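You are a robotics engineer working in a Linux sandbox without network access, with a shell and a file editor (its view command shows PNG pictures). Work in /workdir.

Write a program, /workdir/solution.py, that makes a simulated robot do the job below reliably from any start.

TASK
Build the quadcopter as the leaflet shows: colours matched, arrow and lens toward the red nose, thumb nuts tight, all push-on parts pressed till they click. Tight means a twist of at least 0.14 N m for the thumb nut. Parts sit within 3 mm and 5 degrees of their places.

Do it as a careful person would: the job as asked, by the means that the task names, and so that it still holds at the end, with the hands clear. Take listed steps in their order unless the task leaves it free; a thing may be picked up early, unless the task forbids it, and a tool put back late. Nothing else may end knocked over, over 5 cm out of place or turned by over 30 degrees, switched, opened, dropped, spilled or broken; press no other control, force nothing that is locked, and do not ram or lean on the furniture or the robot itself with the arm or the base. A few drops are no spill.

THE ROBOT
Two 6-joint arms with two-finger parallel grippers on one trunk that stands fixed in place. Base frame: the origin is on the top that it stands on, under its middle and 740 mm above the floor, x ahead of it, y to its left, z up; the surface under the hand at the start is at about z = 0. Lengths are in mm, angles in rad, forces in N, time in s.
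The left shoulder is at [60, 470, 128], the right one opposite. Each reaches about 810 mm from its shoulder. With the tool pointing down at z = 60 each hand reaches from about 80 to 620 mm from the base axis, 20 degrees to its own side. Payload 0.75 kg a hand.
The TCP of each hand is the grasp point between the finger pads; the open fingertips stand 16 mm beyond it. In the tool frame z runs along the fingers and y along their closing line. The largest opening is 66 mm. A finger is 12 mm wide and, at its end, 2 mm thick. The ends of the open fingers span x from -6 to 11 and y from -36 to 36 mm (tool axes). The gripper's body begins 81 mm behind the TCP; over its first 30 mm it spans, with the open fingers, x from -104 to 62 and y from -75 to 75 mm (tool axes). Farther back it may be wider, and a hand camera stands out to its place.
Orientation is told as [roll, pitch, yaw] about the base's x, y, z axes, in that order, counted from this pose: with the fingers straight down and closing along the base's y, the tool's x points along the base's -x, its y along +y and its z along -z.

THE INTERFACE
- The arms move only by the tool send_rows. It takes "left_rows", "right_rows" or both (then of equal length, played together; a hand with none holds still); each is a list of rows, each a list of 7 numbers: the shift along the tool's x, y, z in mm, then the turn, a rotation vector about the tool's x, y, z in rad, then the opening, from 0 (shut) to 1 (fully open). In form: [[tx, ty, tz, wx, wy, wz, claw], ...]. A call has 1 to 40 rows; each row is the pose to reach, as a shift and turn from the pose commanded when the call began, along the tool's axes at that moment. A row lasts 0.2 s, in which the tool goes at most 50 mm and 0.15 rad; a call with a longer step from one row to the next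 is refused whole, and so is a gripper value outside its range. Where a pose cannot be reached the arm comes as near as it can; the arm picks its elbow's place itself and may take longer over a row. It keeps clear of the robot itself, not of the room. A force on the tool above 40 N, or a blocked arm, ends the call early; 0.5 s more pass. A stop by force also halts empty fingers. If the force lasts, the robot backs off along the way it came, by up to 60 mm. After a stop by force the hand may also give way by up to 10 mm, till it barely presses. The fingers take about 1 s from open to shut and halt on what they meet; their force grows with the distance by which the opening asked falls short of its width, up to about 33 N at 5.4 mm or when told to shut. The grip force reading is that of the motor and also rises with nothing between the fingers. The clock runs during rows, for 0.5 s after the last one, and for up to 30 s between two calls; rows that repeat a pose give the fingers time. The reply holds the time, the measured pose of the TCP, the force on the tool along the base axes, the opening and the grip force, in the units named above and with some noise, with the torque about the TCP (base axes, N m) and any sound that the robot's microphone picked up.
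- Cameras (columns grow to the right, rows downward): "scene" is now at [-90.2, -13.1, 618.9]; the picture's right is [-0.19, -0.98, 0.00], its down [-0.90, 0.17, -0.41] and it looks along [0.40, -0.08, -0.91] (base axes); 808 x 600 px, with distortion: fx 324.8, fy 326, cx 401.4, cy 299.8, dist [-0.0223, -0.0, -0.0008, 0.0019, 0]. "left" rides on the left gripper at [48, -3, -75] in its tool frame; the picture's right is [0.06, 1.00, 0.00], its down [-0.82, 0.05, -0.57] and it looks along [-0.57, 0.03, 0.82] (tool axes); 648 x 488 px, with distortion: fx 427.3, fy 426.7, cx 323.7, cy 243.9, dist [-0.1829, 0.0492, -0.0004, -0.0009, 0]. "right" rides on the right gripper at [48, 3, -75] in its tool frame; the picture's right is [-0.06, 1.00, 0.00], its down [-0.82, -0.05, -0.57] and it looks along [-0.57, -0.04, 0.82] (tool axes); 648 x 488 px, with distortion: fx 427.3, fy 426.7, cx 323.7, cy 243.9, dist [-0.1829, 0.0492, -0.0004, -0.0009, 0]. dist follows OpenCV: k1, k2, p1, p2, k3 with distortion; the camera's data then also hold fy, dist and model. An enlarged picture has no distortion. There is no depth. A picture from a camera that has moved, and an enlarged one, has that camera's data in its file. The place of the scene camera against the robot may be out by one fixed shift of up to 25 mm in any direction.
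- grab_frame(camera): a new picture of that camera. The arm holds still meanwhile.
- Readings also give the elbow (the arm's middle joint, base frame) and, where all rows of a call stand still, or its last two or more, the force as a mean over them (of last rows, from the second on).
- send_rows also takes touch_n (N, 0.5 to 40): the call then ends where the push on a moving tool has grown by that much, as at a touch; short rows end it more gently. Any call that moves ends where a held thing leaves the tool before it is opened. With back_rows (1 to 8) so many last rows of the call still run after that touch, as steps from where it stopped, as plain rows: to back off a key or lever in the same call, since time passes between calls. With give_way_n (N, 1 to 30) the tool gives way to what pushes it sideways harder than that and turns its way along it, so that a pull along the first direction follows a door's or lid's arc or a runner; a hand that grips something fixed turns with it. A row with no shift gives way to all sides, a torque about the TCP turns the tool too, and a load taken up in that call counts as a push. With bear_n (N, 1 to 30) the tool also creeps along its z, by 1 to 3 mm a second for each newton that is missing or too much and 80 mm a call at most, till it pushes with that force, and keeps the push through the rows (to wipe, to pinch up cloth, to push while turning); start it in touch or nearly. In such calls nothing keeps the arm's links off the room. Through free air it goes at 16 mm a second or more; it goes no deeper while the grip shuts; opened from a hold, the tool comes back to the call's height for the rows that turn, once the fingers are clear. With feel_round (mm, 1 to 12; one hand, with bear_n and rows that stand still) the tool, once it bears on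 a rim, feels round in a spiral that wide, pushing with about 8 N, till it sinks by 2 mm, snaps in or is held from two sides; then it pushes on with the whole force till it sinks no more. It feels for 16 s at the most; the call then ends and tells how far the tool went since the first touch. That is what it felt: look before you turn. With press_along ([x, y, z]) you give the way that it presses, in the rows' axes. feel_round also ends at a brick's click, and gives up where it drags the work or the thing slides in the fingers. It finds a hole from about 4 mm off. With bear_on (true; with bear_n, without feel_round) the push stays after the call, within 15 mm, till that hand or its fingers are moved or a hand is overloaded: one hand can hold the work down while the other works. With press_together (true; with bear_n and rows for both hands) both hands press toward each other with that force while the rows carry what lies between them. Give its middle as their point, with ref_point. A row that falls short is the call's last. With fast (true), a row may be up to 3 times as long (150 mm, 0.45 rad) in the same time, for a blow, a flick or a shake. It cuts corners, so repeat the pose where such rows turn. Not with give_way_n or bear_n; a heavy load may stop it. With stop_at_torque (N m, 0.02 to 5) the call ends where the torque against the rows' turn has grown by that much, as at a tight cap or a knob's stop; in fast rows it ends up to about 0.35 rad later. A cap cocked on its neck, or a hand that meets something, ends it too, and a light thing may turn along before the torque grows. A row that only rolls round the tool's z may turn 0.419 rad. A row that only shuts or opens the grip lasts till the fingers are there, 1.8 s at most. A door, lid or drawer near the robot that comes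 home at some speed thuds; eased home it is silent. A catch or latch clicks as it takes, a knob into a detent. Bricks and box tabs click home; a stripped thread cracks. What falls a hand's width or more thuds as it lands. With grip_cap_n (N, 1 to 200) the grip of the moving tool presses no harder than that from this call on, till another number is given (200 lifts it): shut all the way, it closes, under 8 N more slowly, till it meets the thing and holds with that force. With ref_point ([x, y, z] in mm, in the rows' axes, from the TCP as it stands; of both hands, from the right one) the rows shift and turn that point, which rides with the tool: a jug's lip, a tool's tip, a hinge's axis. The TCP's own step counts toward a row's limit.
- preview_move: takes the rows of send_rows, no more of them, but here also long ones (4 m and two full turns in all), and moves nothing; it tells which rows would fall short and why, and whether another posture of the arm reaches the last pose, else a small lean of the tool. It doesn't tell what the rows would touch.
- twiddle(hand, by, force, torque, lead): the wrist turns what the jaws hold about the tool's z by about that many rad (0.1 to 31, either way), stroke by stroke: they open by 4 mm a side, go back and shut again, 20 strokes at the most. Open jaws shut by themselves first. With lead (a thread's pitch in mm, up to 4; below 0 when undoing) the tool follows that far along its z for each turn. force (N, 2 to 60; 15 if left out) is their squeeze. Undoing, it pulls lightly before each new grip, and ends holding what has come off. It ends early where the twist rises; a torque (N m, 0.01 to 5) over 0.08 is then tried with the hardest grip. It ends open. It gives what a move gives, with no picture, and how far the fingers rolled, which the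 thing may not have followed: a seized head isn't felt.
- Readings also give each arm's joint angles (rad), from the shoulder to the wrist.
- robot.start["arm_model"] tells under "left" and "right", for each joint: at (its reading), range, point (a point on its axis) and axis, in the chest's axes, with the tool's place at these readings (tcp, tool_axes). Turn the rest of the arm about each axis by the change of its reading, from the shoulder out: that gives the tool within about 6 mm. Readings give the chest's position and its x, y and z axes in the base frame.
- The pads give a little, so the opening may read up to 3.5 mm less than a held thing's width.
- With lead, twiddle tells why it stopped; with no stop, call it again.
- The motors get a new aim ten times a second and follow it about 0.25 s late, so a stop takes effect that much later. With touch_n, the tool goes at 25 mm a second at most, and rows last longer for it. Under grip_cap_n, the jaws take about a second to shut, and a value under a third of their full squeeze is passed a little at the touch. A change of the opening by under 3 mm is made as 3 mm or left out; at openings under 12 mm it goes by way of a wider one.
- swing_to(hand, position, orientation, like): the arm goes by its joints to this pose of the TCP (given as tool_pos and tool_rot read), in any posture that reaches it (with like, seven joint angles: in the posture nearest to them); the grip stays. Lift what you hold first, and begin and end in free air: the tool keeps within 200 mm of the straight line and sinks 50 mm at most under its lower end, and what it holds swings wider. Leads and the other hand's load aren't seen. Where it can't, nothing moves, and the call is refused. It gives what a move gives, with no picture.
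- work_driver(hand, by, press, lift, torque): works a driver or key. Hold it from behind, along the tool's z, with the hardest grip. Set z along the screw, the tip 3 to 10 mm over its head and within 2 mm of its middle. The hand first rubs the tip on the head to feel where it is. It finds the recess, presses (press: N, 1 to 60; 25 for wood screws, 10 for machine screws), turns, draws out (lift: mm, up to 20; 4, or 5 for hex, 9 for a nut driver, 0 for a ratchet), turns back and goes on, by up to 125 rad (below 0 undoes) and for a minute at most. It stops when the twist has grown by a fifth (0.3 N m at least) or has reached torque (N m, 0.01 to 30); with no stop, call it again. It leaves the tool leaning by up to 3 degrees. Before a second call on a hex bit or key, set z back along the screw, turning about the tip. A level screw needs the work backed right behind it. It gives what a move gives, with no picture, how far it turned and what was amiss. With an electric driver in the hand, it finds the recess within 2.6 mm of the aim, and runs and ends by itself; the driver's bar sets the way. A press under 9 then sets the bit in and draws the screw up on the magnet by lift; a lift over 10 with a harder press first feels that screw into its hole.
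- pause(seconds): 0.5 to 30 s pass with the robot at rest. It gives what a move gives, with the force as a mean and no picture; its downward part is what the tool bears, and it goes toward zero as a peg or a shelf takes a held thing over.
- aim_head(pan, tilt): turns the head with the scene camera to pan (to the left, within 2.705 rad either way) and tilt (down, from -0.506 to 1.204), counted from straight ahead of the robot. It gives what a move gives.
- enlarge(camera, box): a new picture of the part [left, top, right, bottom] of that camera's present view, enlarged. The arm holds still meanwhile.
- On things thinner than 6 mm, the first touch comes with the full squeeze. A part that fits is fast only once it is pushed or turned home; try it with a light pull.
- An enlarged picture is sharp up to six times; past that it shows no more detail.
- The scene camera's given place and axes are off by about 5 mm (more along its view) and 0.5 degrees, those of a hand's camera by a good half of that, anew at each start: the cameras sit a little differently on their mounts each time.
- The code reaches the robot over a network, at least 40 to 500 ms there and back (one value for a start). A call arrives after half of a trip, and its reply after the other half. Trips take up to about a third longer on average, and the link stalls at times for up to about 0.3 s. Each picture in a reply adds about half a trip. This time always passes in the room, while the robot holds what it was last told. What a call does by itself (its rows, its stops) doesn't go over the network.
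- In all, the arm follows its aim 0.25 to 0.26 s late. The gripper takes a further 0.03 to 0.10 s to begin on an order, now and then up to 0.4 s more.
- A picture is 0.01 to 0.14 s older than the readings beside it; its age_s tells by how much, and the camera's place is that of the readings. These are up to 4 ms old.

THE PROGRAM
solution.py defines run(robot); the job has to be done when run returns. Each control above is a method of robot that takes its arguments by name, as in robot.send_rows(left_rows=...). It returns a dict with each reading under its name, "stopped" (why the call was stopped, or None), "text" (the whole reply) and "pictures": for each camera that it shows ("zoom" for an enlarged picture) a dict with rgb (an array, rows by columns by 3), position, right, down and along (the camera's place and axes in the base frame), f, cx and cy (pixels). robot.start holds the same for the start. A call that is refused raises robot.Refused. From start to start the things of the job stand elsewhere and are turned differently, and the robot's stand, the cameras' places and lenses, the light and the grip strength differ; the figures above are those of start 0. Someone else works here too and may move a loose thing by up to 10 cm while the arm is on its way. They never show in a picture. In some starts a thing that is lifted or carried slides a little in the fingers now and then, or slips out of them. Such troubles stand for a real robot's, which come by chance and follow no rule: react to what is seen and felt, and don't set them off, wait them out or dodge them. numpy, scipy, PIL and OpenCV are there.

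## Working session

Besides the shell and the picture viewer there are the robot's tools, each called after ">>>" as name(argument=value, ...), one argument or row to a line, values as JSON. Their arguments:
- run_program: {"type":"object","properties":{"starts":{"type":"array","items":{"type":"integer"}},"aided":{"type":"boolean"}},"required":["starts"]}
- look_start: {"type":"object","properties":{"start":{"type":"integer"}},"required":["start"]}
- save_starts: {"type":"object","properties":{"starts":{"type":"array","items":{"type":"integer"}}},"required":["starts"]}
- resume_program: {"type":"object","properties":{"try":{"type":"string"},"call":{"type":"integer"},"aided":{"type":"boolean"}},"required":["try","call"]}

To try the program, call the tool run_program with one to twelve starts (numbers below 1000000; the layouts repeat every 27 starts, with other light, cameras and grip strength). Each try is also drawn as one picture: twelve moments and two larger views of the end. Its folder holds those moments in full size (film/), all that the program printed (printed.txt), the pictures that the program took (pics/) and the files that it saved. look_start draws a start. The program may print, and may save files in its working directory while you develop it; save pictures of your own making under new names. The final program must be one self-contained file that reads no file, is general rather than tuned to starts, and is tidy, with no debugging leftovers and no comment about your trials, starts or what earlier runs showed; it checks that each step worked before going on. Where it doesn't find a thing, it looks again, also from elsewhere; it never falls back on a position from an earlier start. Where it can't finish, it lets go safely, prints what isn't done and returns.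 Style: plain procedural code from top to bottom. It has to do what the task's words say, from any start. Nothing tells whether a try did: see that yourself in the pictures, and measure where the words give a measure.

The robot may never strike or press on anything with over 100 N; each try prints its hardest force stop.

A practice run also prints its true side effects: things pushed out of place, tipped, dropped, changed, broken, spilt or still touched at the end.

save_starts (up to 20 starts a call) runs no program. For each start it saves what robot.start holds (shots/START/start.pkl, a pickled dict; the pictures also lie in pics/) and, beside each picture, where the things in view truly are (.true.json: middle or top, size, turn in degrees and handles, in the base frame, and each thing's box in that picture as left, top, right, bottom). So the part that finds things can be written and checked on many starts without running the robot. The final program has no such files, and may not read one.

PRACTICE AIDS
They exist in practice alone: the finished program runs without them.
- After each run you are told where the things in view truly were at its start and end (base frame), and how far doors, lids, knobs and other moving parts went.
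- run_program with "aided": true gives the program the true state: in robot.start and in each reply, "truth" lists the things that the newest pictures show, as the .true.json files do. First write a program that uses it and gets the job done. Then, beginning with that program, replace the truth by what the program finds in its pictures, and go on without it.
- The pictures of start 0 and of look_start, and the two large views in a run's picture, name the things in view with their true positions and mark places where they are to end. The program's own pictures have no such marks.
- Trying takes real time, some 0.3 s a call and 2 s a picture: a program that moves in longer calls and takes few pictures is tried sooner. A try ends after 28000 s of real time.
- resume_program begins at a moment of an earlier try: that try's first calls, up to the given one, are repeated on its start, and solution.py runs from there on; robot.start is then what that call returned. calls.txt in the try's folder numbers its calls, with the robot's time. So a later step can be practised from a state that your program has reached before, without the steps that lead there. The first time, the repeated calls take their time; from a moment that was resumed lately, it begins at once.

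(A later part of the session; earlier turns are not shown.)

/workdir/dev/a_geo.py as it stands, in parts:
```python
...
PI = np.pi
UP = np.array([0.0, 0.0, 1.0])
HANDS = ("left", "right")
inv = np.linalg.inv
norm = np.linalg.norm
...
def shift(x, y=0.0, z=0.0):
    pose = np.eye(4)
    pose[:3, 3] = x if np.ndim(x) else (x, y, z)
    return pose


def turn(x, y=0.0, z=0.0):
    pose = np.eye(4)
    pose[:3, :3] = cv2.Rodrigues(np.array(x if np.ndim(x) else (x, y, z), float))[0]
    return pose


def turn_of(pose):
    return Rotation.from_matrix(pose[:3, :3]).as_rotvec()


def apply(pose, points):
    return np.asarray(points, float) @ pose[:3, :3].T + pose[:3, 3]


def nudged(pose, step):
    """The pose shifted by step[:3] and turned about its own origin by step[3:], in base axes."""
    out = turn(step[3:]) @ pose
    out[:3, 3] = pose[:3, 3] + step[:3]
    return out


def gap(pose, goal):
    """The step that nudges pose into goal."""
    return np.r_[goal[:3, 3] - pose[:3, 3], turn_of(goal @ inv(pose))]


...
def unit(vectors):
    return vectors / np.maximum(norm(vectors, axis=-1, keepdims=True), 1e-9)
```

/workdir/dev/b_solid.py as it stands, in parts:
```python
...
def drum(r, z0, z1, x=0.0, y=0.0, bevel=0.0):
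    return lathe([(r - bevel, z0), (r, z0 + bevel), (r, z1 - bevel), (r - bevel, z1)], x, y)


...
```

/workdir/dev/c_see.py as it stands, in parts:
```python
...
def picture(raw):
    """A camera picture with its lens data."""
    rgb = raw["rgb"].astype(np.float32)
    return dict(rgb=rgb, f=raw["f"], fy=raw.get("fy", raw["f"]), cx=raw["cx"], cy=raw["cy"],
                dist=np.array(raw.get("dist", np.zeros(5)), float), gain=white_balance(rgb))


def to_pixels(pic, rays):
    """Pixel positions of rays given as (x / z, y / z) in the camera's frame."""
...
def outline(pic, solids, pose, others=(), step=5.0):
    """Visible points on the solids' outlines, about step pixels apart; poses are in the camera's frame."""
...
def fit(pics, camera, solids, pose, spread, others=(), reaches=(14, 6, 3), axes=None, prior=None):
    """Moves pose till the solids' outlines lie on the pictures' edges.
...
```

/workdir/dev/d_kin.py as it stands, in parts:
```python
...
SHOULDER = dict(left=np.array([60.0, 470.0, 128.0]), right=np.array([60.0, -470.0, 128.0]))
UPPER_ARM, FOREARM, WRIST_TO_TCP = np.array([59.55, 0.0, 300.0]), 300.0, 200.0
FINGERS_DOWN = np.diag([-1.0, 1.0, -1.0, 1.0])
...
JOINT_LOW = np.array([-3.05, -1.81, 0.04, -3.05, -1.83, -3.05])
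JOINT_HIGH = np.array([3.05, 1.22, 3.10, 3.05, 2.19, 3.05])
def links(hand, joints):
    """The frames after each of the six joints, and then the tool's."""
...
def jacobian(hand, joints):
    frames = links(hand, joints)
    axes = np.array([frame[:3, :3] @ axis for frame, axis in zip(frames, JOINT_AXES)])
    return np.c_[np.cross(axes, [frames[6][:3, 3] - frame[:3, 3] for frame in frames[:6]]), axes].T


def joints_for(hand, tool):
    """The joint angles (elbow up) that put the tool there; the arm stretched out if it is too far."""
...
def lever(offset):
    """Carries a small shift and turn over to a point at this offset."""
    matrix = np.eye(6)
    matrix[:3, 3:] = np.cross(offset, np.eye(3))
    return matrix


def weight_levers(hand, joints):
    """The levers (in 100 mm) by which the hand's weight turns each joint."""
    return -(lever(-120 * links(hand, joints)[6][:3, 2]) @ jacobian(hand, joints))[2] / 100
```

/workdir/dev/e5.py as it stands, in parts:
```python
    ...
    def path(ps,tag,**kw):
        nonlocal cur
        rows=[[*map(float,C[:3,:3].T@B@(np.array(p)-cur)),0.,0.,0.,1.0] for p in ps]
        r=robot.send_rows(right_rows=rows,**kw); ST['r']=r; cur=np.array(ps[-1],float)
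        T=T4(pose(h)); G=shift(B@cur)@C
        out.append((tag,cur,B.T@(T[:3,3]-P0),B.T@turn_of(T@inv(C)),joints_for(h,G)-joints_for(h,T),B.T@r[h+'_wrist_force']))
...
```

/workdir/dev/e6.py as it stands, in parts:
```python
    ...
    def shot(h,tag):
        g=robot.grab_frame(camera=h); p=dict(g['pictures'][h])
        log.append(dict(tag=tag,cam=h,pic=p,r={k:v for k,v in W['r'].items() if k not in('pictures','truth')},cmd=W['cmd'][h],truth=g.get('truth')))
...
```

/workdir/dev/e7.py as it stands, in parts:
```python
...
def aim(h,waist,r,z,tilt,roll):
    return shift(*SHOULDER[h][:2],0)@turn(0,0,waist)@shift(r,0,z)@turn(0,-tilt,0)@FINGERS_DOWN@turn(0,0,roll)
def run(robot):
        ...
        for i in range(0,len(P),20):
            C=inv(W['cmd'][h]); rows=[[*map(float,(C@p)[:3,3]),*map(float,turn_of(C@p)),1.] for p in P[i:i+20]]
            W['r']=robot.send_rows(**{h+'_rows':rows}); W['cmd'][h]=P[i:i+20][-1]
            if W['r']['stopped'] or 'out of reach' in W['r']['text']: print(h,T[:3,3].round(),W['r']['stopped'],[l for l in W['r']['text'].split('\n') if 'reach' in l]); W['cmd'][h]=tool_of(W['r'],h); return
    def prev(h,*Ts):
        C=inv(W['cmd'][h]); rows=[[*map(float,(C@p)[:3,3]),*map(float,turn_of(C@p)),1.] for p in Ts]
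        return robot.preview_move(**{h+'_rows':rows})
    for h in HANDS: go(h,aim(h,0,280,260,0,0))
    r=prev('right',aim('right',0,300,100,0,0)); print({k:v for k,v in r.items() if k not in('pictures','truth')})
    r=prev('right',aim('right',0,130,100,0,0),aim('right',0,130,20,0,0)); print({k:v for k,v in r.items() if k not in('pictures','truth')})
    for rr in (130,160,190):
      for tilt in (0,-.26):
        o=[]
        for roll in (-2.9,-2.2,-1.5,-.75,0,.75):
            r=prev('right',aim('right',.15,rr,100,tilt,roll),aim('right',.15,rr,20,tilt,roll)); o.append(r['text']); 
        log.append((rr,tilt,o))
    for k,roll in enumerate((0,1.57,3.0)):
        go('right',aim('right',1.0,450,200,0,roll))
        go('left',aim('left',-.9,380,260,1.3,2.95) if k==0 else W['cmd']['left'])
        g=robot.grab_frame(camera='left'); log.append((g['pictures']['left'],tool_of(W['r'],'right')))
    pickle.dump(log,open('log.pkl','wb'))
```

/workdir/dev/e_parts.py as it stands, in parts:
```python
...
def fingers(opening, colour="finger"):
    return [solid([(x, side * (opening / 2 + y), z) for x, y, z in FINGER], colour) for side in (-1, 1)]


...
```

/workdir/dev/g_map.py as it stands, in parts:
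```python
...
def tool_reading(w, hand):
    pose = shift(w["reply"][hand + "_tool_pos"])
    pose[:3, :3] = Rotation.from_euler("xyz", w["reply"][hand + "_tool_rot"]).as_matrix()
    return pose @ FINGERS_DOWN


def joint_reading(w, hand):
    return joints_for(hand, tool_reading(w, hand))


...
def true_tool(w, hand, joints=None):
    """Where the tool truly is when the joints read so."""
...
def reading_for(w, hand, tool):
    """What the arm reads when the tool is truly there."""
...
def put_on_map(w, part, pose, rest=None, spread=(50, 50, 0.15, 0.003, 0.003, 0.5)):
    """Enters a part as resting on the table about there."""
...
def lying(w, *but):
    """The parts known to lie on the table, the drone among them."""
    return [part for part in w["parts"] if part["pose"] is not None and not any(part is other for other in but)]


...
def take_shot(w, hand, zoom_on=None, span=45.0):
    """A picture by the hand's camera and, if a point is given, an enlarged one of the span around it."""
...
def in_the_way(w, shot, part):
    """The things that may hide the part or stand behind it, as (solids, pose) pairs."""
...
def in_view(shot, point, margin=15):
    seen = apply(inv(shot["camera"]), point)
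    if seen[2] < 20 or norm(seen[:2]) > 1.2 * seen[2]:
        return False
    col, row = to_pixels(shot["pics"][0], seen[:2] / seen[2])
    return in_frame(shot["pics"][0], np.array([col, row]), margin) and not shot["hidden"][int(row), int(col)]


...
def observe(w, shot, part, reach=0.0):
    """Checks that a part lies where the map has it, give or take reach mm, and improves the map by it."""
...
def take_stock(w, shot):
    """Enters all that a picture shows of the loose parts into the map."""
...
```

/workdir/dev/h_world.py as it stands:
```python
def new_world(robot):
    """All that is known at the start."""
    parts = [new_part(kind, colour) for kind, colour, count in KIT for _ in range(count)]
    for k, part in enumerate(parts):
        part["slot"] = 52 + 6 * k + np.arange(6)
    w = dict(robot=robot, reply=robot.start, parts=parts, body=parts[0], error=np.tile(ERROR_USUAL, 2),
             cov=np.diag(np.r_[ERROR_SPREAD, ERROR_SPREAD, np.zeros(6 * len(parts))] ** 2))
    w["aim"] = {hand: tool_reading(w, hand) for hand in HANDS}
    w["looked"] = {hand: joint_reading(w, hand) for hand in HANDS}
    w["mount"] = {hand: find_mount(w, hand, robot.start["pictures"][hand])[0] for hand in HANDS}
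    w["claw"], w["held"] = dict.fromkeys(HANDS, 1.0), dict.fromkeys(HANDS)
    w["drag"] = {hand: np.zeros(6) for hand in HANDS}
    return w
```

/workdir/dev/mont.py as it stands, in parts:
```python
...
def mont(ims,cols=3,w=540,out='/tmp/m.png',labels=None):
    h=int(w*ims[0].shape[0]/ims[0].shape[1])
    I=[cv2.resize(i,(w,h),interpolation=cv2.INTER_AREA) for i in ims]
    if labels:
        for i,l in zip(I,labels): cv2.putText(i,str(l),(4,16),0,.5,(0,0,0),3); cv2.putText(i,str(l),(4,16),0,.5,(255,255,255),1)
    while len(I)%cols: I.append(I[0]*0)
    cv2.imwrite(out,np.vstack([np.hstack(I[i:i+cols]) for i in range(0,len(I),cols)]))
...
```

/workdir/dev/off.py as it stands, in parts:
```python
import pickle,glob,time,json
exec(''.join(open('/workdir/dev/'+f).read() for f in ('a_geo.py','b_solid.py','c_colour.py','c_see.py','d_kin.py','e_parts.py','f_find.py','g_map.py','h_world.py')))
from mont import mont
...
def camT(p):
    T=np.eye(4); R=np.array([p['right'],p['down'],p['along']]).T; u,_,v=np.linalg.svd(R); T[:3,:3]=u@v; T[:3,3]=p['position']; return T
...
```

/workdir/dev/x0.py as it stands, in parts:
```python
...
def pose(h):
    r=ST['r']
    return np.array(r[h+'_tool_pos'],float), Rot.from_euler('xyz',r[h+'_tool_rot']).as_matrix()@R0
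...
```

```bash
cd /workdir/dev; export OMP_NUM_THREADS=1; cat > /tmp/a.py <<'EOF'
import sys; sys.path.insert(0,'/workdir/dev')
from off import *
import re
L=pickle.load(open('/workdir/runs/013_start0/log.pkl','rb'))
for rr,t,o in L[:6]: print(rr,t,[ (re.findall(r'short by ([\d.]+)',x) or ['ok'])[0] for x in o])
ims=[]
for p,T in L[6:]:
    I=np.ascontiguousarray(p['rgb'][:,:,::-1]); pic=picture(p); V=inv(camT(p))@T
    for z in (0,-81,-111,-200):
        P=apply(V,[(x,y,z) for x,y in ((-104,-75),(62,-75),(62,75),(-104,75))]); q=to_pixels(pic,P[:,:2]/P[:,2:])
        if z in(-81,-111): cv2.polylines(I,[q.astype(np.int32)],True,(0,255,255),1)
        P=apply(V,[(0,0,z)]); cv2.circle(I,tuple(to_pixels(pic,P[:,:2]/P[:,2:])[0].astype(int)),3,(0,0,255),-1)
    ims.append(I)
mont(ims,3,600)
EOF
python /tmp/a.py
```

```text
130 0 ['42.0', '81.0', '4.0', '81.0', '19.0', '82.0']
130 -0.26 ['ok', '75.0', '73.0', '75.0', 'ok', '76.0']
160 0 ['ok', '34.0', '41.0', '31.0', 'ok', '22.0']
160 -0.26 ['ok', 'ok', 'ok', 'ok', 'ok', 'ok']
190 0 ['ok', 'ok', 'ok', 'ok', 'ok', 'ok']
190 -0.26 ['ok', 'ok', 'ok', 'ok', 'ok', 'ok']
```

View /tmp/m.png

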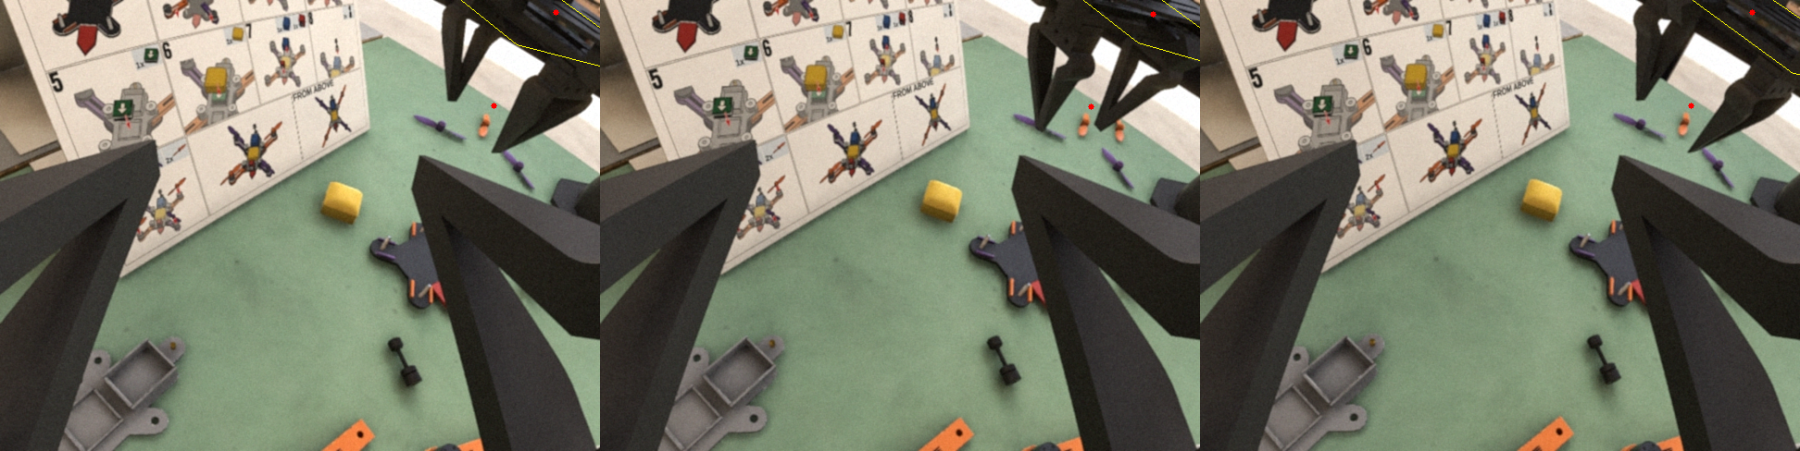

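```bash
cd /workdir/dev; python - <<'EOF'
s=open('e7.py').read()
a=s.index("    r=prev('right',aim('right',0,300"); b=s.index("    for k,roll")
s=s[:a]+s[b:]
s=s.replace("aim('right',1.0,450,200,0,roll)","aim('right',1.0,450,120,0,roll)").replace("aim('left',-.9,380,260,1.3,2.95)","aim('left',-1.15,400,260,1.75,2.95)").replace("(0,1.57,3.0)","(0,1.57,-1.57)")
open('e7.py','w').write(s)
EOF
cat a_geo.py d_kin.py e7.py > ../solution.py
```

```text
(no output)
```

>>> run_program(
  starts=[0],
  aided=true,
)

```text
start 0: the program ran to its end; ended at 31 s after 13 calls; force stops 0; side effects: none; picture: runs/014_start0/film.png
truly, at the start (base frame, mm): drone body middle [252.0, -108.0, 15.0], turned -107.0 degrees; motor arm middle [131.0, 43.0, 19.0], turned 54.0 degrees; motor arm middle [169.0, 251.0, 19.0], turned 90.0 degrees; motor arm middle [221.0, 121.0, 19.0], turned 78.0 degrees; motor arm middle [259.0, 291.0, 19.0], turned 104.0 degrees; top deck middle [370.0, 213.0, 7.0], turned -177.0 degrees; flight controller middle [220.0, -245.0, 7.0], turned -118.0 degrees; canopy middle [383.0, -108.0, 12.0], turned -154.0 degrees; battery pack middle [219.0, -314.0, 13.0], turned -58.0 degrees; drone camera middle [157.0, -335.0, 11.0], turned 19.0 degrees; antenna middle [221.0, 6.0, 8.0], turned -30.0 degrees; propeller middle [274.0, -598.0, 9.0], turned 107.0 degrees; propeller middle [237.0, -451.0, 9.0], turned 145.0 degrees; propeller middle [331.0, -520.0, 9.0], turned -78.0 degrees; propeller middle [383.0, -410.0, 9.0], turned -158.0 degrees; thumb nut middle [315.0, -226.0, 7.0], turned 107.0 degrees
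truly, at the end (base frame, mm): drone body middle [252.0, -108.0, 15.0], turned -107.0 degrees; motor arm middle [131.0, 43.0, 19.0], turned 54.0 degrees; motor arm middle [169.0, 251.0, 19.0], turned 90.0 degrees; motor arm middle [221.0, 121.0, 19.0], turned 78.0 degrees; motor arm middle [259.0, 291.0, 19.0], turned 104.0 degrees; top deck middle [370.0, 213.0, 7.0], turned -177.0 degrees; flight controller middle [220.0, -245.0, 7.0], turned -118.0 degrees; canopy middle [383.0, -108.0, 12.0], turned -154.0 degrees; battery pack middle [219.0, -314.0, 13.0], turned -58.0 degrees; drone camera middle [157.0, -335.0, 11.0], turned 19.0 degrees; antenna middle [221.0, 6.0, 8.0], turned -30.0 degrees; propeller middle [274.0, -598.0, 9.0], turned 107.0 degrees; propeller middle [237.0, -451.0, 9.0], turned 145.0 degrees; propeller middle [331.0, -520.0, 9.0], turned -78.0 degrees; propeller middle [383.0, -410.0, 9.0], turned -158.0 degrees; thumb nut middle [315.0, -226.0, 7.0], turned 107.0 degrees
left [223. 105. 260.] None ['left hand out of reach, approached as far as the arm can: row 11 (row 11: joint 4 at its end (1 is at the shoulder); short by 18.0 mm and 0.087 rad)']
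```

```bash
cd /workdir/dev; sed -i 's/013_start0/014_start0/; /^for rr/d; s/L\[6:\]/L/' /tmp/a.py; python /tmp/a.py
```

```text
(no output)
```

View /tmp/m.png

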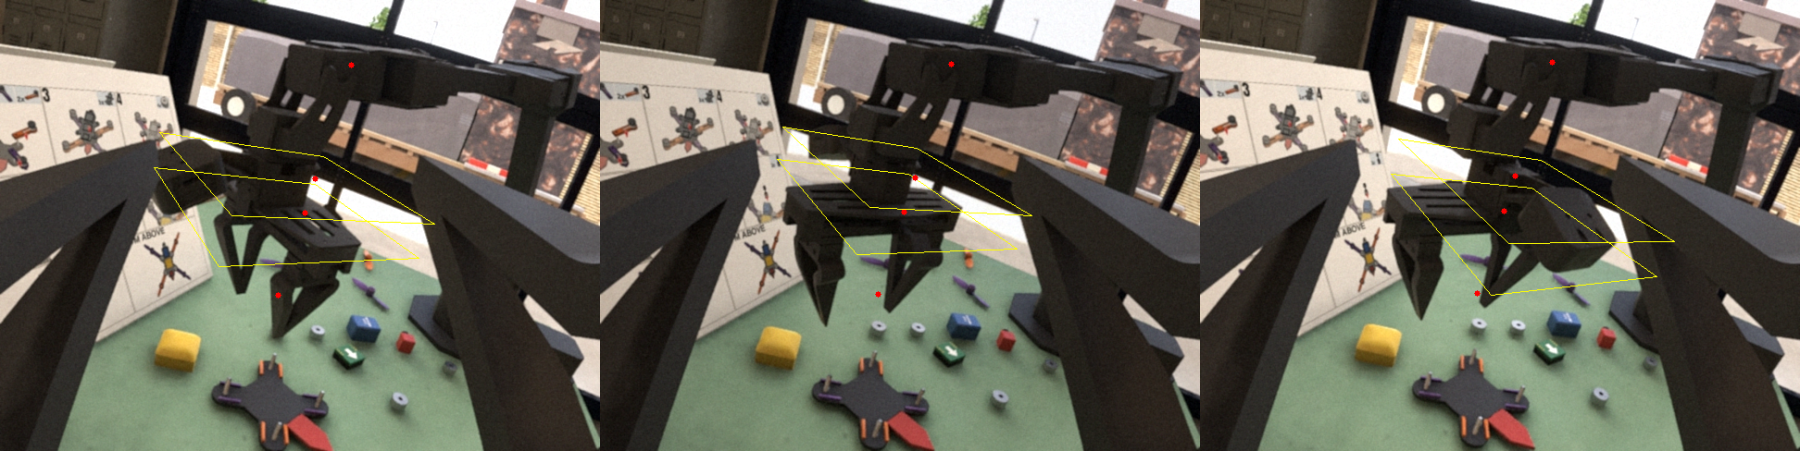

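```bash
cd /workdir/dev; cat > i_move.py <<'EOF'
# ---------------------------------------------------------------- moving

FULL_OPENING, TRAVEL_HEIGHT = 66.0, 150.0
JOINT_STIFFNESS = np.array([43.0, 265.0, 227.0, 10.4, 37.0, 10.4])
TIP = np.array([3.5, 0.0, 16.0])


class Setback(Exception):
    """A step did not go as it should."""


def play(hand, joints):
    """By how much each joint trails its command: the middle and half the width of its friction band."""
    load = weight_levers(hand, joints)[1]
    return np.array([0, 10 - 5 * load, 2, 0, -5, 0]) / 1000, np.array([4, 5 + 2.1 * abs(load), 8, 4, 4.5, 3.5]) / 1000


def trailing(hand, joints, aims):
    """What the joints will read after these commands."""
    for aim in aims:
        wanted = joints_for(hand, aim)
        middle, half = play(hand, wanted)
        joints = np.clip(joints, wanted - middle - half, wanted - middle + half)
    return joints


def take_reply(w, hand, reply, reset):
    """Keeps a reply; reset tells that the robot has set its command to where the hand is."""
    w["reply"] = reply
    if reset:
        joints = joint_reading(w, hand)
        w["aim"][hand] = links(hand, joints + play(hand, joints)[0])[6]
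    return reply


def send(w, hand, aims, opening=None, free=True, **options):
    """Sends the commanded poses as rows and tells whether they all ran; free: nothing should be in the way."""
    if opening is not None:
        w["claw"][hand] = float(np.clip(opening / FULL_OPENING, 0, 1))
    expected, back = trailing(hand, joint_reading(w, hand), aims), inv(w["aim"][hand])
    rows = [[*(back @ aim)[:3, 3].tolist(), *turn_of(back @ aim).tolist(), w["claw"][hand]] for aim in aims]
    reply = w["robot"].send_rows(**{hand + "_rows": rows}, **options)
    cut = bool(reply["stopped"]) or "out of reach" in reply["text"]
    w["aim"][hand] = aims[-1]
    take_reply(w, hand, reply, cut)
    if free and not cut:
        w["aim"][hand] = links(hand, joints_for(hand, aims[-1]) + joint_reading(w, hand) - expected)[6]
    dbg_reply(w, hand, reply, expected)  #D
    return not cut


def set_jaws(w, hand, opening, **options):
    return send(w, hand, [w["aim"][hand]] * 2, opening, free=False, **options)


def leg(hand, start, end, straight):
    """Poses after start up to end, a row's step apart: along a straight line, or else joint by joint."""
    first, last, step = joints_for(hand, start), joints_for(hand, end), gap(start, end)
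    for count in range(1, 200):
        poses = [nudged(start, step * t) if straight else links(hand, first + (last - first) * t)[6]
                 for t in np.linspace(0, 1, count + 1)]
        steps = np.array([gap(a, b) for a, b in zip(poses, poses[1:])])
        if norm(steps[:, :3], axis=1).max() < 42 and norm(steps[:, 3:], axis=1).max() < 0.13:
            break
    return poses[1:]


def follow(w, hand, aims, opening=None):
    for first in range(0, len(aims), 20):
        batch = aims[first:first + 20]
        if not send(w, hand, batch + batch[-1:], opening):
            raise Setback(f"the {hand} arm's move was cut short")


def aim_to_reach(w, hand, goal, joints):
    """The command that brings the joints from these readings to the tool's goal."""
    wanted = joints_for(hand, reading_for(w, hand, goal))
    middle, half = play(hand, wanted)
    return links(hand, wanted + middle + half * np.clip((wanted - joints) / 0.002, -1, 1))[6]


def move_to(w, hand, goal, opening=None):
    """A short straight move to a true pose of the tool."""
    follow(w, hand, leg(hand, w["aim"][hand], aim_to_reach(w, hand, goal, joint_reading(w, hand)), True), opening)


def shifts_to(w, hand, point, places):
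    """Commands that only shift the tool and take its point through the places, friction allowed for."""
    aim, joints, aims = w["aim"][hand], joint_reading(w, hand), []
    for place in places:
        tool, slopes = true_tool(w, hand, joints), jacobian(hand, joints)
        wanted = joints_for(hand, aim)
        middle, half = play(hand, wanted)
        to_joints, to_point = inv(jacobian(hand, wanted))[:, :3], (lever(tool[:3, :3] @ point) @ slopes)[:3]
        way, step = place - apply(tool, point), np.zeros(3)
        for _ in range(150):
            lag = wanted + to_joints @ step - middle - joints
            step += 0.3 * (way - to_point @ (lag - np.clip(lag, -half, half)))
        aim = shift(step * min(1, 45 / max(norm(step), 1e-6))) @ aim
        joints = trailing(hand, joints, [aim])
        aims.append(aim)
    return aims


def steer(w, hand, point, place, stride=4.0):
    """Brings the tool's point to the place in strides, correcting each by the readings."""
    start = apply(true_tool(w, hand), point)
    count = int(np.ceil(norm(place - start) / stride))
    for k in range(1, count + 1):
        share = np.minimum(k / count * np.array([2, 2, 1]), 1)
        aims = shifts_to(w, hand, point, [start + (place - start) * share])
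        if not send(w, hand, aims * 2):
            raise Setback(f"the {hand} hand met something")
    return place - apply(true_tool(w, hand), point)


def sink(w, hand, point, way, stride=2.0):
    """Moves the tool's point by way without correcting, so that what it meets can guide it."""
    start = apply(true_tool(w, hand), point)
    shares = np.linspace(0, 1, int(np.clip(norm(way) / stride, 1, 30)) + 2)[1:]
    aims = shifts_to(w, hand, point, start + shares[:, None] * way)
    return send(w, hand, aims + aims[-1:], free=False)


def pressing(w, hand, point, force):
    """The command under which the tool, held up at its point where it is, presses down with this force."""
    joints = joint_reading(w, hand)
    levers = -(lever(tool_reading(w, hand)[:3, :3] @ point) @ jacobian(hand, joints))[2] / 1000
    middle, half = play(hand, joints)
    return links(hand, joints + middle + levers * force / JOINT_STIFFNESS + half * np.clip(levers * force, -1, 1))[6]


def press(w, hand, point, force):
    """Goes over gently to pressing straight down with the force; none lets go of the push."""
    start, step = w["aim"][hand], gap(w["aim"][hand], pressing(w, hand, point, force))
    aims = [nudged(start, step * share) for share in np.linspace(0, 1, int(norm(step[:3]) / 4) + 3)[1:]]
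    return send(w, hand, aims + aims[-1:] * 2, free=False)


def wrist_of(hand, tool):
    return tool[:3, 3] - WRIST_TO_TCP * tool[:3, 2] - SHOULDER[hand]


def within_reach(hand, tool, span=596.0):
    """The tool drawn toward the shoulder as far as the arm's length demands."""
    wrist = wrist_of(hand, tool)
    excess = norm(wrist[:2]) - np.sqrt(span ** 2 - wrist[2] ** 2)
    return shift(-max(excess, 0) * unit(wrist * (1, 1, 0))) @ tool


def lifted(hand, tool):
    return within_reach(hand, shift(0, 0, max(TRAVEL_HEIGHT - tool[2, 3], 0)) @ tool)


def in_the_clear(hand, tool):
    """The nearest pose where the hand can swing and roll clear of the pole, the leaflet and its own base."""
    x, y, _ = wrist_of(hand, tool)
    waist, reach = np.arctan2(y, x), np.hypot(x, y)
    around = shift(SHOULDER[hand])
    return (around @ turn(0, 0, np.clip(waist, -1.2, 1.2)) @ shift(np.clip(reach, 240, 420) - reach)
            @ turn(0, 0, -waist) @ inv(around) @ tool)


def travel(w, hand, goal, opening=None):
    """Takes the tool up, across and down to a true pose."""
    start, end = w["aim"][hand], reading_for(w, hand, goal)
    stops = [start, lifted(hand, start), lifted(hand, end)]
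    if norm(gap(start, end) * (1, 1, 0, 200, 200, 200)) > 90:
        stops[2:2] = [in_the_clear(hand, stop) for stop in stops[1:]]
    aims = [aim for k, (a, b) in enumerate(zip(stops, stops[1:])) if norm(a - b) > 0.01 for aim in leg(hand, a, b, k == 0)]
    last = aim_to_reach(w, hand, goal, joints_for(hand, stops[-1]))
    follow(w, hand, aims + leg(hand, stops[-1], last, True), opening)


def station(hand, inward, reach, height, tilt=0.0, roll=0.0):
    """A pose by the waist's turn toward the middle, the distance from the shoulder and the lean outward."""
    side = 1 if hand == "right" else -1
    return (shift(*SHOULDER[hand][:2]) @ turn(0, 0, side * inward) @ shift(reach, 0, height) @ turn(0, -tilt, 0)
            @ FINGERS_DOWN @ turn(0, 0, -side * roll))


def park(w, hand):
    goal = station(hand, 0, 280, 260)
    if norm(tool_reading(w, hand)[:3, 3] - goal[:3, 3]) > 50:
        travel(w, hand, goal)


def make_room_for(w, hand):
    park(w, HANDS[1 - HANDS.index(hand)])


EOF
cat > j_plan.py <<'EOF'
# ---------------------------------------------------------------- planning

CELL, CORNER_OF_MAP, MAP_SIZE = 2.0, np.array([-160.0, -840.0]), (840, 500)
LEAFLET_GRID = np.stack(np.meshgrid(np.arange(470, 700, 6.0), np.arange(-330, 331, 6.0), 0.0), -1)[:, :, 0]
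LEAFLET_HEIGHT, LEAFLET_LEAN = 270.0, 0.42
POLE = (20.0, 0.0)
# per kind: where the fingertips go (x, z), the width between them, and the turns of the hand that will do
ROUND = np.arange(12) * PI / 6
GRIPS = dict(body=(0, 2, 59.6, (0, PI)), arm=(31, 1.5, 18.1, (0, PI)), deck=(4, 4.8, 35.7, (0, PI)),
             nut=(0, 6, 19.6, ROUND), controller=(0, 6.5, 30, ROUND[::3]), canopy=(0, 5, 42, ROUND[::3]),
             battery=(0, 13, 29.8, (0, PI)), camera=(0, 8, 20, (0, PI)), antenna=(0, 37, 13.7, ROUND),
             propeller=(0, 3, 14.9, (0, PI, 0.35, -0.35, PI + 0.35, PI - 0.35)))


def note_free_mat(w, shot):
    """Marks the mat that a picture shows at the back of the table; the leaflet stands on the rest."""
    seen = apply(inv(shot["camera"]), LEAFLET_GRID)
    rays = np.clip(seen[..., :2] / np.maximum(seen[..., 2:], 1), -1.3, 1.3)
    pixels = (to_pixels(shot["pics"][0], rays) / 2).astype(np.float32)
    w["free"] |= cv2.remap(shot["mat"].astype(np.uint8), pixels, None, cv2.INTER_NEAREST)


def cells(points):
    return np.clip(np.round((points[..., :2] - CORNER_OF_MAP) / CELL), 0, np.array(MAP_SIZE[::-1]) - 1).astype(np.int32)


def height_maps(w, *but):
    """The heights of all that stands on the table, widened by a small, a middling and a large margin."""
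    heights = np.zeros(MAP_SIZE, np.float32)
    shapes = [apply(part["pose"], s["points"]) for part in lying(w, *but) for s in part["solids"]]
    shapes += [drum(56, 0, 30, *POLE), drum(34, 0, 900, *POLE)]
    shapes += [drum(r, 0, z, *SHOULDER[hand][:2]) for hand in HANDS for r, z in ((104, 25), (70, 200))]
    for points in sorted(shapes, key=lambda points: points[:, 2].max()):
        cv2.fillConvexPoly(heights, cv2.convexHull(cells(points)), float(points[:, 2].max()))
    covered = cv2.morphologyEx(1 - w["free"], cv2.MORPH_OPEN, np.ones((25, 9)))
    col, row = cells(LEAFLET_GRID).transpose(2, 0, 1)
    leaflet = np.zeros_like(heights)
    leaflet[row, col] = np.minimum(np.cumsum(covered, 1) * 6 / LEAFLET_LEAN, LEAFLET_HEIGHT) * covered
    heights = np.maximum(heights, cv2.dilate(leaflet, np.ones((11, 11))))
    return np.array([cv2.dilate(heights, cv2.getStructuringElement(cv2.MORPH_ELLIPSE, (n, n))) for n in (3, 7, 15)])


def hand_points(opening):
    """Points on the fingers, the rail, the camera block and the wrist, in the tool's frame."""
    grid = np.mgrid[0:1:4j, 0:1:2j, 0:1:12j].reshape(3, -1).T
    low, high = np.array([(-1, 0, 16), (9.5, 2, 16)]), np.array([(-28, 0, -60), (24, 50, -60)])
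    across = np.c_[grid[:, :2], np.zeros(len(grid))]
    tip, root = (ends[0] + across * (ends[1] - ends[0]) for ends in (low, high))
    finger = tip + (root - tip) * grid[:, 2:] ** 1.5 + (0, opening / 2, 0)
    boxes = [np.mgrid[x0:x1:6j, -y:y:7j, z0:z1:2j].reshape(3, -1).T
             for x0, x1, y, z0, z1 in ((-34, 34, 78, -62, -110), (-104, -34, 26, -70, -120), (34, 62, 24, -70, -100),
                                       (-35, 35, 35, -160, -230))]
    return np.vstack([finger, finger * (1, -1, 1), *boxes])


def strain(hand, tool):
    """What a pose costs the arm: nothing in the middle of its range, infinitely much beyond it."""
    wrist, joints = wrist_of(hand, tool), joints_for(hand, tool)
    room = np.minimum(joints - JOINT_LOW, JOINT_HIGH - joints)
    if norm(wrist) > 594 or room.min() < 0.12 or joints[4] < 0.3 or abs(joints[3]) > 2 or norm(wrist[:2]) < 150:
        return np.inf
    return (max(norm(wrist) - 520, 0) / 50) ** 2 + (max(215 - norm(wrist[:2]), 0) / 30) ** 2 + max(0.4 - room.min(), 0) * 4


def crowding(maps, points):
    """What it costs that the points come near other things."""
    col, row = cells(points).T
    return np.inf if points[:, 2].min() < 0.4 else (maps[:, row, col] > points[:, 2]).any(1) @ (30, 3, 0.7)


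def holds(part, loose):
    """The ways to take a part: (cost, the tool's pose in the part's frame); loose ones do for carrying only."""
    x, z, width, yaws = GRIPS[part["kind"]]
    tip = TIP * (part["kind"] != "nut", 1, 1)
    found = []
    for yaw in yaws:
        for lean in (0, 0.17, -0.17, 0.35, -0.35):
            for cant in (0, 0.14, -0.14) if loose else (0,):
                rise = 5 * abs(lean) + (width / 2 + 8) * abs(cant)
                height = max(z, 1.5 + rise) if loose else z + rise
                cost = 12 * lean ** 2 + 2 * abs(lean) + 25 * abs(cant) + (part["kind"] == "propeller") * abs(np.sin(yaw))
                found.append((cost, shift(x, 0, height) @ turn(0, 0, yaw) @ turn(cant, lean, 0) @ FINGERS_DOWN @ shift(-tip)))
    return found


def clear_opening(part):
    return min(GRIPS[part["kind"]][2] + 13, FULL_OPENING)


def pose_cost(maps, hand, tool, points):
    cost = strain(hand, tool)
    return cost + crowding(maps, apply(tool, points)) if cost < np.inf else cost


def takings(maps, part, pose, loose):
    """The feasible ways to take a part at this pose: (cost, hand, hold), the cheapest first."""
    points = hand_points(clear_opening(part))
    ways = [(cost + pose_cost(maps, hand, pose @ hold, points), hand, hold) for cost, hold in holds(part, loose) for hand in HANDS]
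    return sorted((way for way in ways if way[0] < np.inf), key=lambda way: way[0])


def carryings(maps, part, ways, goals):
    """Each of these takings with each goal that it can bring the part to: (cost, hand, hold, goal)."""
    points = hand_points(GRIPS[part["kind"]][2] + 4)
    plans = [(cost + pose_cost(maps, hand, goal @ hold, points), hand, hold, goal) for cost, hand, hold in ways for goal in goals]
    return sorted((plan for plan in plans if plan[0] < np.inf), key=lambda plan: plan[0])


EOF
cat > dbg.py <<'EOF'
import pickle, time, os
np.set_printoptions(precision=2, suppress=True, linewidth=200)
DBG = dict(calls=0, n=0, f=None, t0=time.time())
def say(*a):
    if DBG['f'] is None: DBG['f'] = open('dbg.txt', 'w')
    print(f"[{DBG['calls']}]", *[np.round(x, 2) if isinstance(x, (float, np.floating)) else x for x in a], file=DBG['f'], flush=True)
class Proxy:
    def __init__(s, r): s.r = r; s.start = r.start; s.Refused = r.Refused
    def __getattr__(s, name):
        f = getattr(s.r, name)
        def call(**k):
            DBG['calls'] += 1
            out = f(**k)
            if out.get('truth'): DBG['truth'] = out['truth']
            if name not in ('grab_frame', 'enlarge'):
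                import re
                odd = [l for l in out['text'].split('\n') if not re.match(r'(time|left_|right_|chest|head pan|truth|every row)', l) and l.strip()]
                if odd or out['stopped']: say(name, 'TEXT', out['stopped'], odd)
            return out
        return call
def dbg_reply(w, hand, reply, expected):
    if DBG.get('verbose'):
        say('   ', hand[0], 'tip', apply(true_tool(w, hand), TIP), 'dq', (joint_reading(w, hand) - expected) * 1000, 'F', reply[hand + '_wrist_force'], 'T', reply[hand + '_ft_torque'], 'open', reply[hand + '_opening'], reply[hand + '_grasp_force'])
def dbg_pic(shot, tag, things=()):
    ims = []
    for pic in shot['pics']:
        I = np.ascontiguousarray(np.clip(pic['rgb'], 0, 255).astype(np.uint8)[:, :, ::-1])
        V = inv(shot['camera'])
        for k, (solids, T) in enumerate(things):
            r = outline(pic, solids, V @ T, [(s, V @ t) for j, (s, t) in enumerate(things) if j != k] + [(shot['jaws'], V @ shot['tool'])], 7)
            for q in to_pixels(pic, r['rays']): cv2.circle(I, (int(round(q[0] * 4)), int(round(q[1] * 4))), 4, ((255, 255, 0), (255, 0, 255), (0, 255, 255))[k % 3], -1, cv2.LINE_AA, 2)
        ims.append(cv2.resize(I, (648, 488), interpolation=cv2.INTER_AREA))
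    cv2.imwrite(f"d{DBG['calls']:04d}_{tag}.jpg", np.hstack(ims), [cv2.IMWRITE_JPEG_QUALITY, 85])
def checkpoint(w, tag):
    say('CHECKPOINT', tag, 'cpu', round(time.process_time()), 'real', round(time.time() - DBG['t0']))
    pickle.dump((DBG['calls'], {k: ({a: b for a, b in v.items() if a not in ('pictures', 'truth')} if k == 'reply' else v) for k, v in w.items() if k != 'robot'}), open(f"ck{DBG['calls']:04d}_{tag}.pkl", 'wb'))
def restore(robot, path):
    DBG['calls'], w = pickle.load(open(path, 'rb')); w['robot'] = robot
    return w
def deg(step): return np.r_[step[:3], np.degrees(step[3:])]
EOF
python - <<'EOF'
s=open('h_world.py').read()
s=s.replace('''    w["drag"] = {hand: np.zeros(6) for hand in HANDS}\n''','''    w["free"] = np.zeros(LEAFLET_GRID.shape[:2], np.uint8)\n''')
open('h_world.py','w').write(s)
EOF
```

```text
(no output)
```

```bash
cd /workdir/dev; cat > k_act.py <<'EOF'
# ---------------------------------------------------------------- handling

# waist's turn toward the middle, distance from the shoulder, lean outward
LOOKOUTS = [(-0.26, 420, 0.61), (0.44, 420, 0.61), (1.08, 430, 0.61), (1.36, 270, 0.61), (0.61, 260, 0.52), (-0.17, 260, 0.52)]


def name_of(part):
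    return (part["colour"] + " ") * (part["kind"] in ("arm", "propeller")) + part["kind"]


def middle_of(part):
    return apply(part["pose"], part["middle"])


def survey(w):
    for hand in HANDS:
        make_room_for(w, hand)
        for inward, reach, tilt in LOOKOUTS:
            goal = station(hand, inward, reach, 330, tilt, 2.9)
            follow(w, hand, leg(hand, w["aim"][hand], goal, False), FULL_OPENING)
            shot = take_shot(w, hand)
            take_stock(w, shot)
            note_free_mat(w, shot)


def look_at(w, hand, part):
    return take_shot(w, hand, middle_of(part), part["radius"] + 14)


def check_neighbours(w, shot, part):
    for other in lying(w, part):
        if norm(middle_of(other) - middle_of(part)) < 130 and in_view(shot, middle_of(other)):
            observe(w, shot, other, 10)


def fit_grip(w, shot, part):
    """Measures how the held part sits in the fingers."""
    pose = shot["tool"] @ part["grip"]
    others = in_the_way(w, shot, part)
    spread = [4, 1, 4, 0.03, 0.12, 0.05]
    found, quality, count, _ = fit(shot["pics"][:1], shot["camera"], part["solids"], pose, spread, others, (20, 10, 5), shot["tool"])
    found, quality, count, _ = fit(shot["pics"], shot["camera"], part["solids"], found, spread, others, (8, 4), shot["tool"], pose)
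    say('grip', name_of(part), 'q', quality, count, 'change', deg(gap(part["grip"], inv(shot["tool"]) @ found)))  #D
    part["grip"] = inv(shot["tool"]) @ found
    return quality


def pick(w, hand, part, hold):
    make_room_for(w, hand)
    travel(w, hand, within_reach(hand, part["pose"] @ hold @ shift(0, 0, -75)), FULL_OPENING)
    shot = look_at(w, hand, part)
    before = inv(shot["camera"]) @ part["pose"]  #D
    ok = observe(w, shot, part, 15)
    say('look1', name_of(part), ok, deg(gap(before, inv(shot["camera"]) @ part["pose"])))  #D
    dbg_pic(shot, 'look1', [(part["solids"], part["pose"])])  #D
    if not ok:
        raise Setback(f"the {name_of(part)} is not where it was")
    check_neighbours(w, shot, part)
    clear = max(part["solids"][0]["points"][:, 2].max() - apply(hold, TIP)[2], 6) + 9
    move_to(w, hand, part["pose"] @ hold @ shift(0, 0, -clear - 14), clear_opening(part))
    move_to(w, hand, part["pose"] @ hold @ shift(0, 0, -clear))
    shot = look_at(w, hand, part)
    before = inv(shot["camera"]) @ part["pose"]  #D
    ok = observe(w, shot, part)
    say('look2', name_of(part), ok, deg(gap(before, inv(shot["camera"]) @ part["pose"])), 'tool off', deg(gap(true_tool(w, hand), part["pose"] @ hold @ shift(0, 0, -clear))))  #D
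    dbg_pic(shot, 'look2', [(part["solids"], part["pose"])])  #D
    if not ok:
        raise Setback(f"the {name_of(part)} is not where it was")
    miss = steer(w, hand, TIP, apply(part["pose"] @ hold, TIP), 5)
    say('at grip, miss', miss, deg(gap(true_tool(w, hand), part["pose"] @ hold)))  #D
    set_jaws(w, hand, 0)
    say('closed', w["reply"][hand + "_opening"], w["reply"][hand + "_grasp_force"], 'width', GRIPS[part["kind"]][2])  #D
    tool = true_tool(w, hand)
    part["grip"] = inv(tool) @ part["pose"]
    part["grip"][:3, 3] += inv(hold)[1, 3] * np.array([0, 1, 0]) - part["grip"][:3, 3] * (0, 1, 0)
    part.update(pose=None, place="hand")
    w["held"][hand] = part
    move_to(w, hand, within_reach(hand, shift(0, 0, 45) @ tool))
    shot = take_shot(w, hand, apply(true_tool(w, hand) @ part["grip"], part["middle"]), part["radius"] + 8)
    fit_grip(w, shot, part)
    say('off nominal', deg(gap(inv(hold), part["grip"])), 'opening', w["reply"][hand + "_opening"])  #D
    dbg_pic(shot, 'held', [(part["solids"], shot["tool"] @ part["grip"])])  #D


def let_go(w, hand, part, rise=40):
    set_jaws(w, hand, clear_opening(part))
    w["held"][hand] = None
    tool = true_tool(w, hand)
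    sink(w, hand, TIP, -min(rise, 25) * tool[:3, 2], 5)
    move_to(w, hand, within_reach(hand, tool @ shift(0, 0, -rise)))


def set_down(w, hand, part, goal):
    tool = goal @ inv(part["grip"])
    travel(w, hand, within_reach(hand, shift(0, 0, 40) @ tool))
    move_to(w, hand, shift(0, 0, 12) @ tool)
    point = apply(part["grip"], part["middle"])
    steer(w, hand, point, apply(goal, part["middle"]) + 4 * UP, 8)
    sink(w, hand, point, -7 * UP)
    pose = true_tool(w, hand) @ part["grip"]
    say('set down', deg(gap(goal, pose)))  #D
    let_go(w, hand, part, 55)
    part["place"] = "table"
    put_on_map(w, part, pose, spread=(5, 5, 0.15, 0.003, 0.003, 0.1))
    shot = look_at(w, hand, part)
    ok = observe(w, shot, part, 10)
    say('after set down', ok, deg(gap(pose, part["pose"])))  #D
    dbg_pic(shot, 'down', [(part["solids"], part["pose"])])  #D


def in_reach(w, hand, tool):
    """Asks the robot whether the hand gets there from above without meeting the robot itself."""
    back = inv(w["aim"][hand])
    poses = [back @ reading_for(w, hand, pose) for pose in (in_the_clear(hand, lifted(hand, tool)), lifted(hand, tool), tool)]
    rows = [[*pose[:3, 3].tolist(), *turn_of(pose).tolist(), 1.0] for pose in poses]
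    return "short" not in w["robot"].preview_move(**{hand + "_rows": rows})["text"]


EOF
cat > x1.py <<'EOF'
def run(robot):
    robot = Proxy(robot)
    w = new_world(robot)
    for h in HANDS: follow(w, h, leg(h, w['aim'][h], station(h, 0, 280, 260), False))
    survey(w)
    say([(name_of(p), None if p['pose'] is None else middle_of(p)[:2].round()) for p in w['parts']])
    checkpoint(w, 'survey')
    DBG['verbose'] = True
    body = w['body']
    maps = height_maps(w, body); cv2.imwrite('map.png', np.clip(maps[0] * 4, 0, 255).astype(np.uint8).T[::-1, ::-1])
    ways = takings(maps, body, body['pose'], False)
    goals = [shift(252, -60) @ turn(0, 0, a) for a in np.arange(4) * PI / 2]
    plans = carryings(maps, body, ways, goals)
    say([(round(c, 1), h) for c, h, _, _ in plans[:6]])
    c, h, hold, goal = plans[0]
    pick(w, h, body, hold)
    set_down(w, h, body, shift(252, -108) @ turn(0, 0, -PI / 2))
    checkpoint(w, 'body')
EOF
cat > mk.sh <<'EOF'
#!/bin/bash
# dev build: mk.sh main.py [resume checkpoint]
cd /workdir/dev
cat a_geo.py b_solid.py c_colour.py c_see.py d_kin.py e_parts.py f_find.py g_map.py h_world.py i_move.py j_plan.py k_act.py $(ls l_*.py m_*.py 2>/dev/null) dbg.py > ../solution.py
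echo "RESUME = '$2'" >> ../solution.py
cat $1 >> ../solution.py
python -m py_compile ../solution.py && rm -rf ../__pycache__
EOF
chmod +x mk.sh; ./mk.sh x1.py
```

```text
(no output)
```

>>> run_program(
  starts=[0],
  aided=true,
)

```text
start 0: the program ran to its end; ended at 104 s after 55 calls; force stops 0; side effects: none; picture: runs/015_start0/film.png
truly, at the start (base frame, mm): drone body middle [252.0, -108.0, 15.0], turned -107.0 degrees; motor arm middle [131.0, 43.0, 19.0], turned 54.0 degrees; motor arm middle [169.0, 251.0, 19.0], turned 90.0 degrees; motor arm middle [221.0, 121.0, 19.0], turned 78.0 degrees; motor arm middle [259.0, 291.0, 19.0], turned 104.0 degrees; top deck middle [370.0, 213.0, 7.0], turned -177.0 degrees; flight controller middle [220.0, -245.0, 7.0], turned -118.0 degrees; canopy middle [383.0, -108.0, 12.0], turned -154.0 degrees; battery pack middle [219.0, -314.0, 13.0], turned -58.0 degrees; drone camera middle [157.0, -335.0, 11.0], turned 19.0 degrees; antenna middle [221.0, 6.0, 8.0], turned -30.0 degrees; propeller middle [274.0, -598.0, 9.0], turned 107.0 degrees; propeller middle [237.0, -451.0, 9.0], turned 145.0 degrees; propeller middle [331.0, -520.0, 9.0], turned -78.0 degrees; propeller middle [383.0, -410.0, 9.0], turned -158.0 degrees; thumb nut middle [315.0, -226.0, 7.0], turned 107.0 degrees
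truly, at the end (base frame, mm): drone body middle [256.0, -126.0, 15.0], turned -1.0 degrees; motor arm middle [131.0, 43.0, 19.0], turned 54.0 degrees; motor arm middle [169.0, 251.0, 19.0], turned 90.0 degrees; motor arm middle [221.0, 121.0, 19.0], turned 78.0 degrees; motor arm middle [259.0, 291.0, 19.0], turned 104.0 degrees; top deck middle [370.0, 213.0, 7.0], turned -177.0 degrees; flight controller middle [220.0, -245.0, 7.0], turned -118.0 degrees; canopy middle [383.0, -108.0, 12.0], turned -154.0 degrees; battery pack middle [219.0, -314.0, 13.0], turned -58.0 degrees; drone camera middle [157.0, -335.0, 11.0], turned 19.0 degrees; antenna middle [221.0, 6.0, 8.0], turned -30.0 degrees; propeller middle [274.0, -598.0, 9.0], turned 107.0 degrees; propeller middle [237.0, -451.0, 9.0], turned 145.0 degrees; propeller middle [331.0, -520.0, 9.0], turned -78.0 degrees; propeller middle [383.0, -410.0, 9.0], turned -158.0 degrees; thumb nut middle [315.0, -226.0, 7.0], turned 107.0 degrees
```

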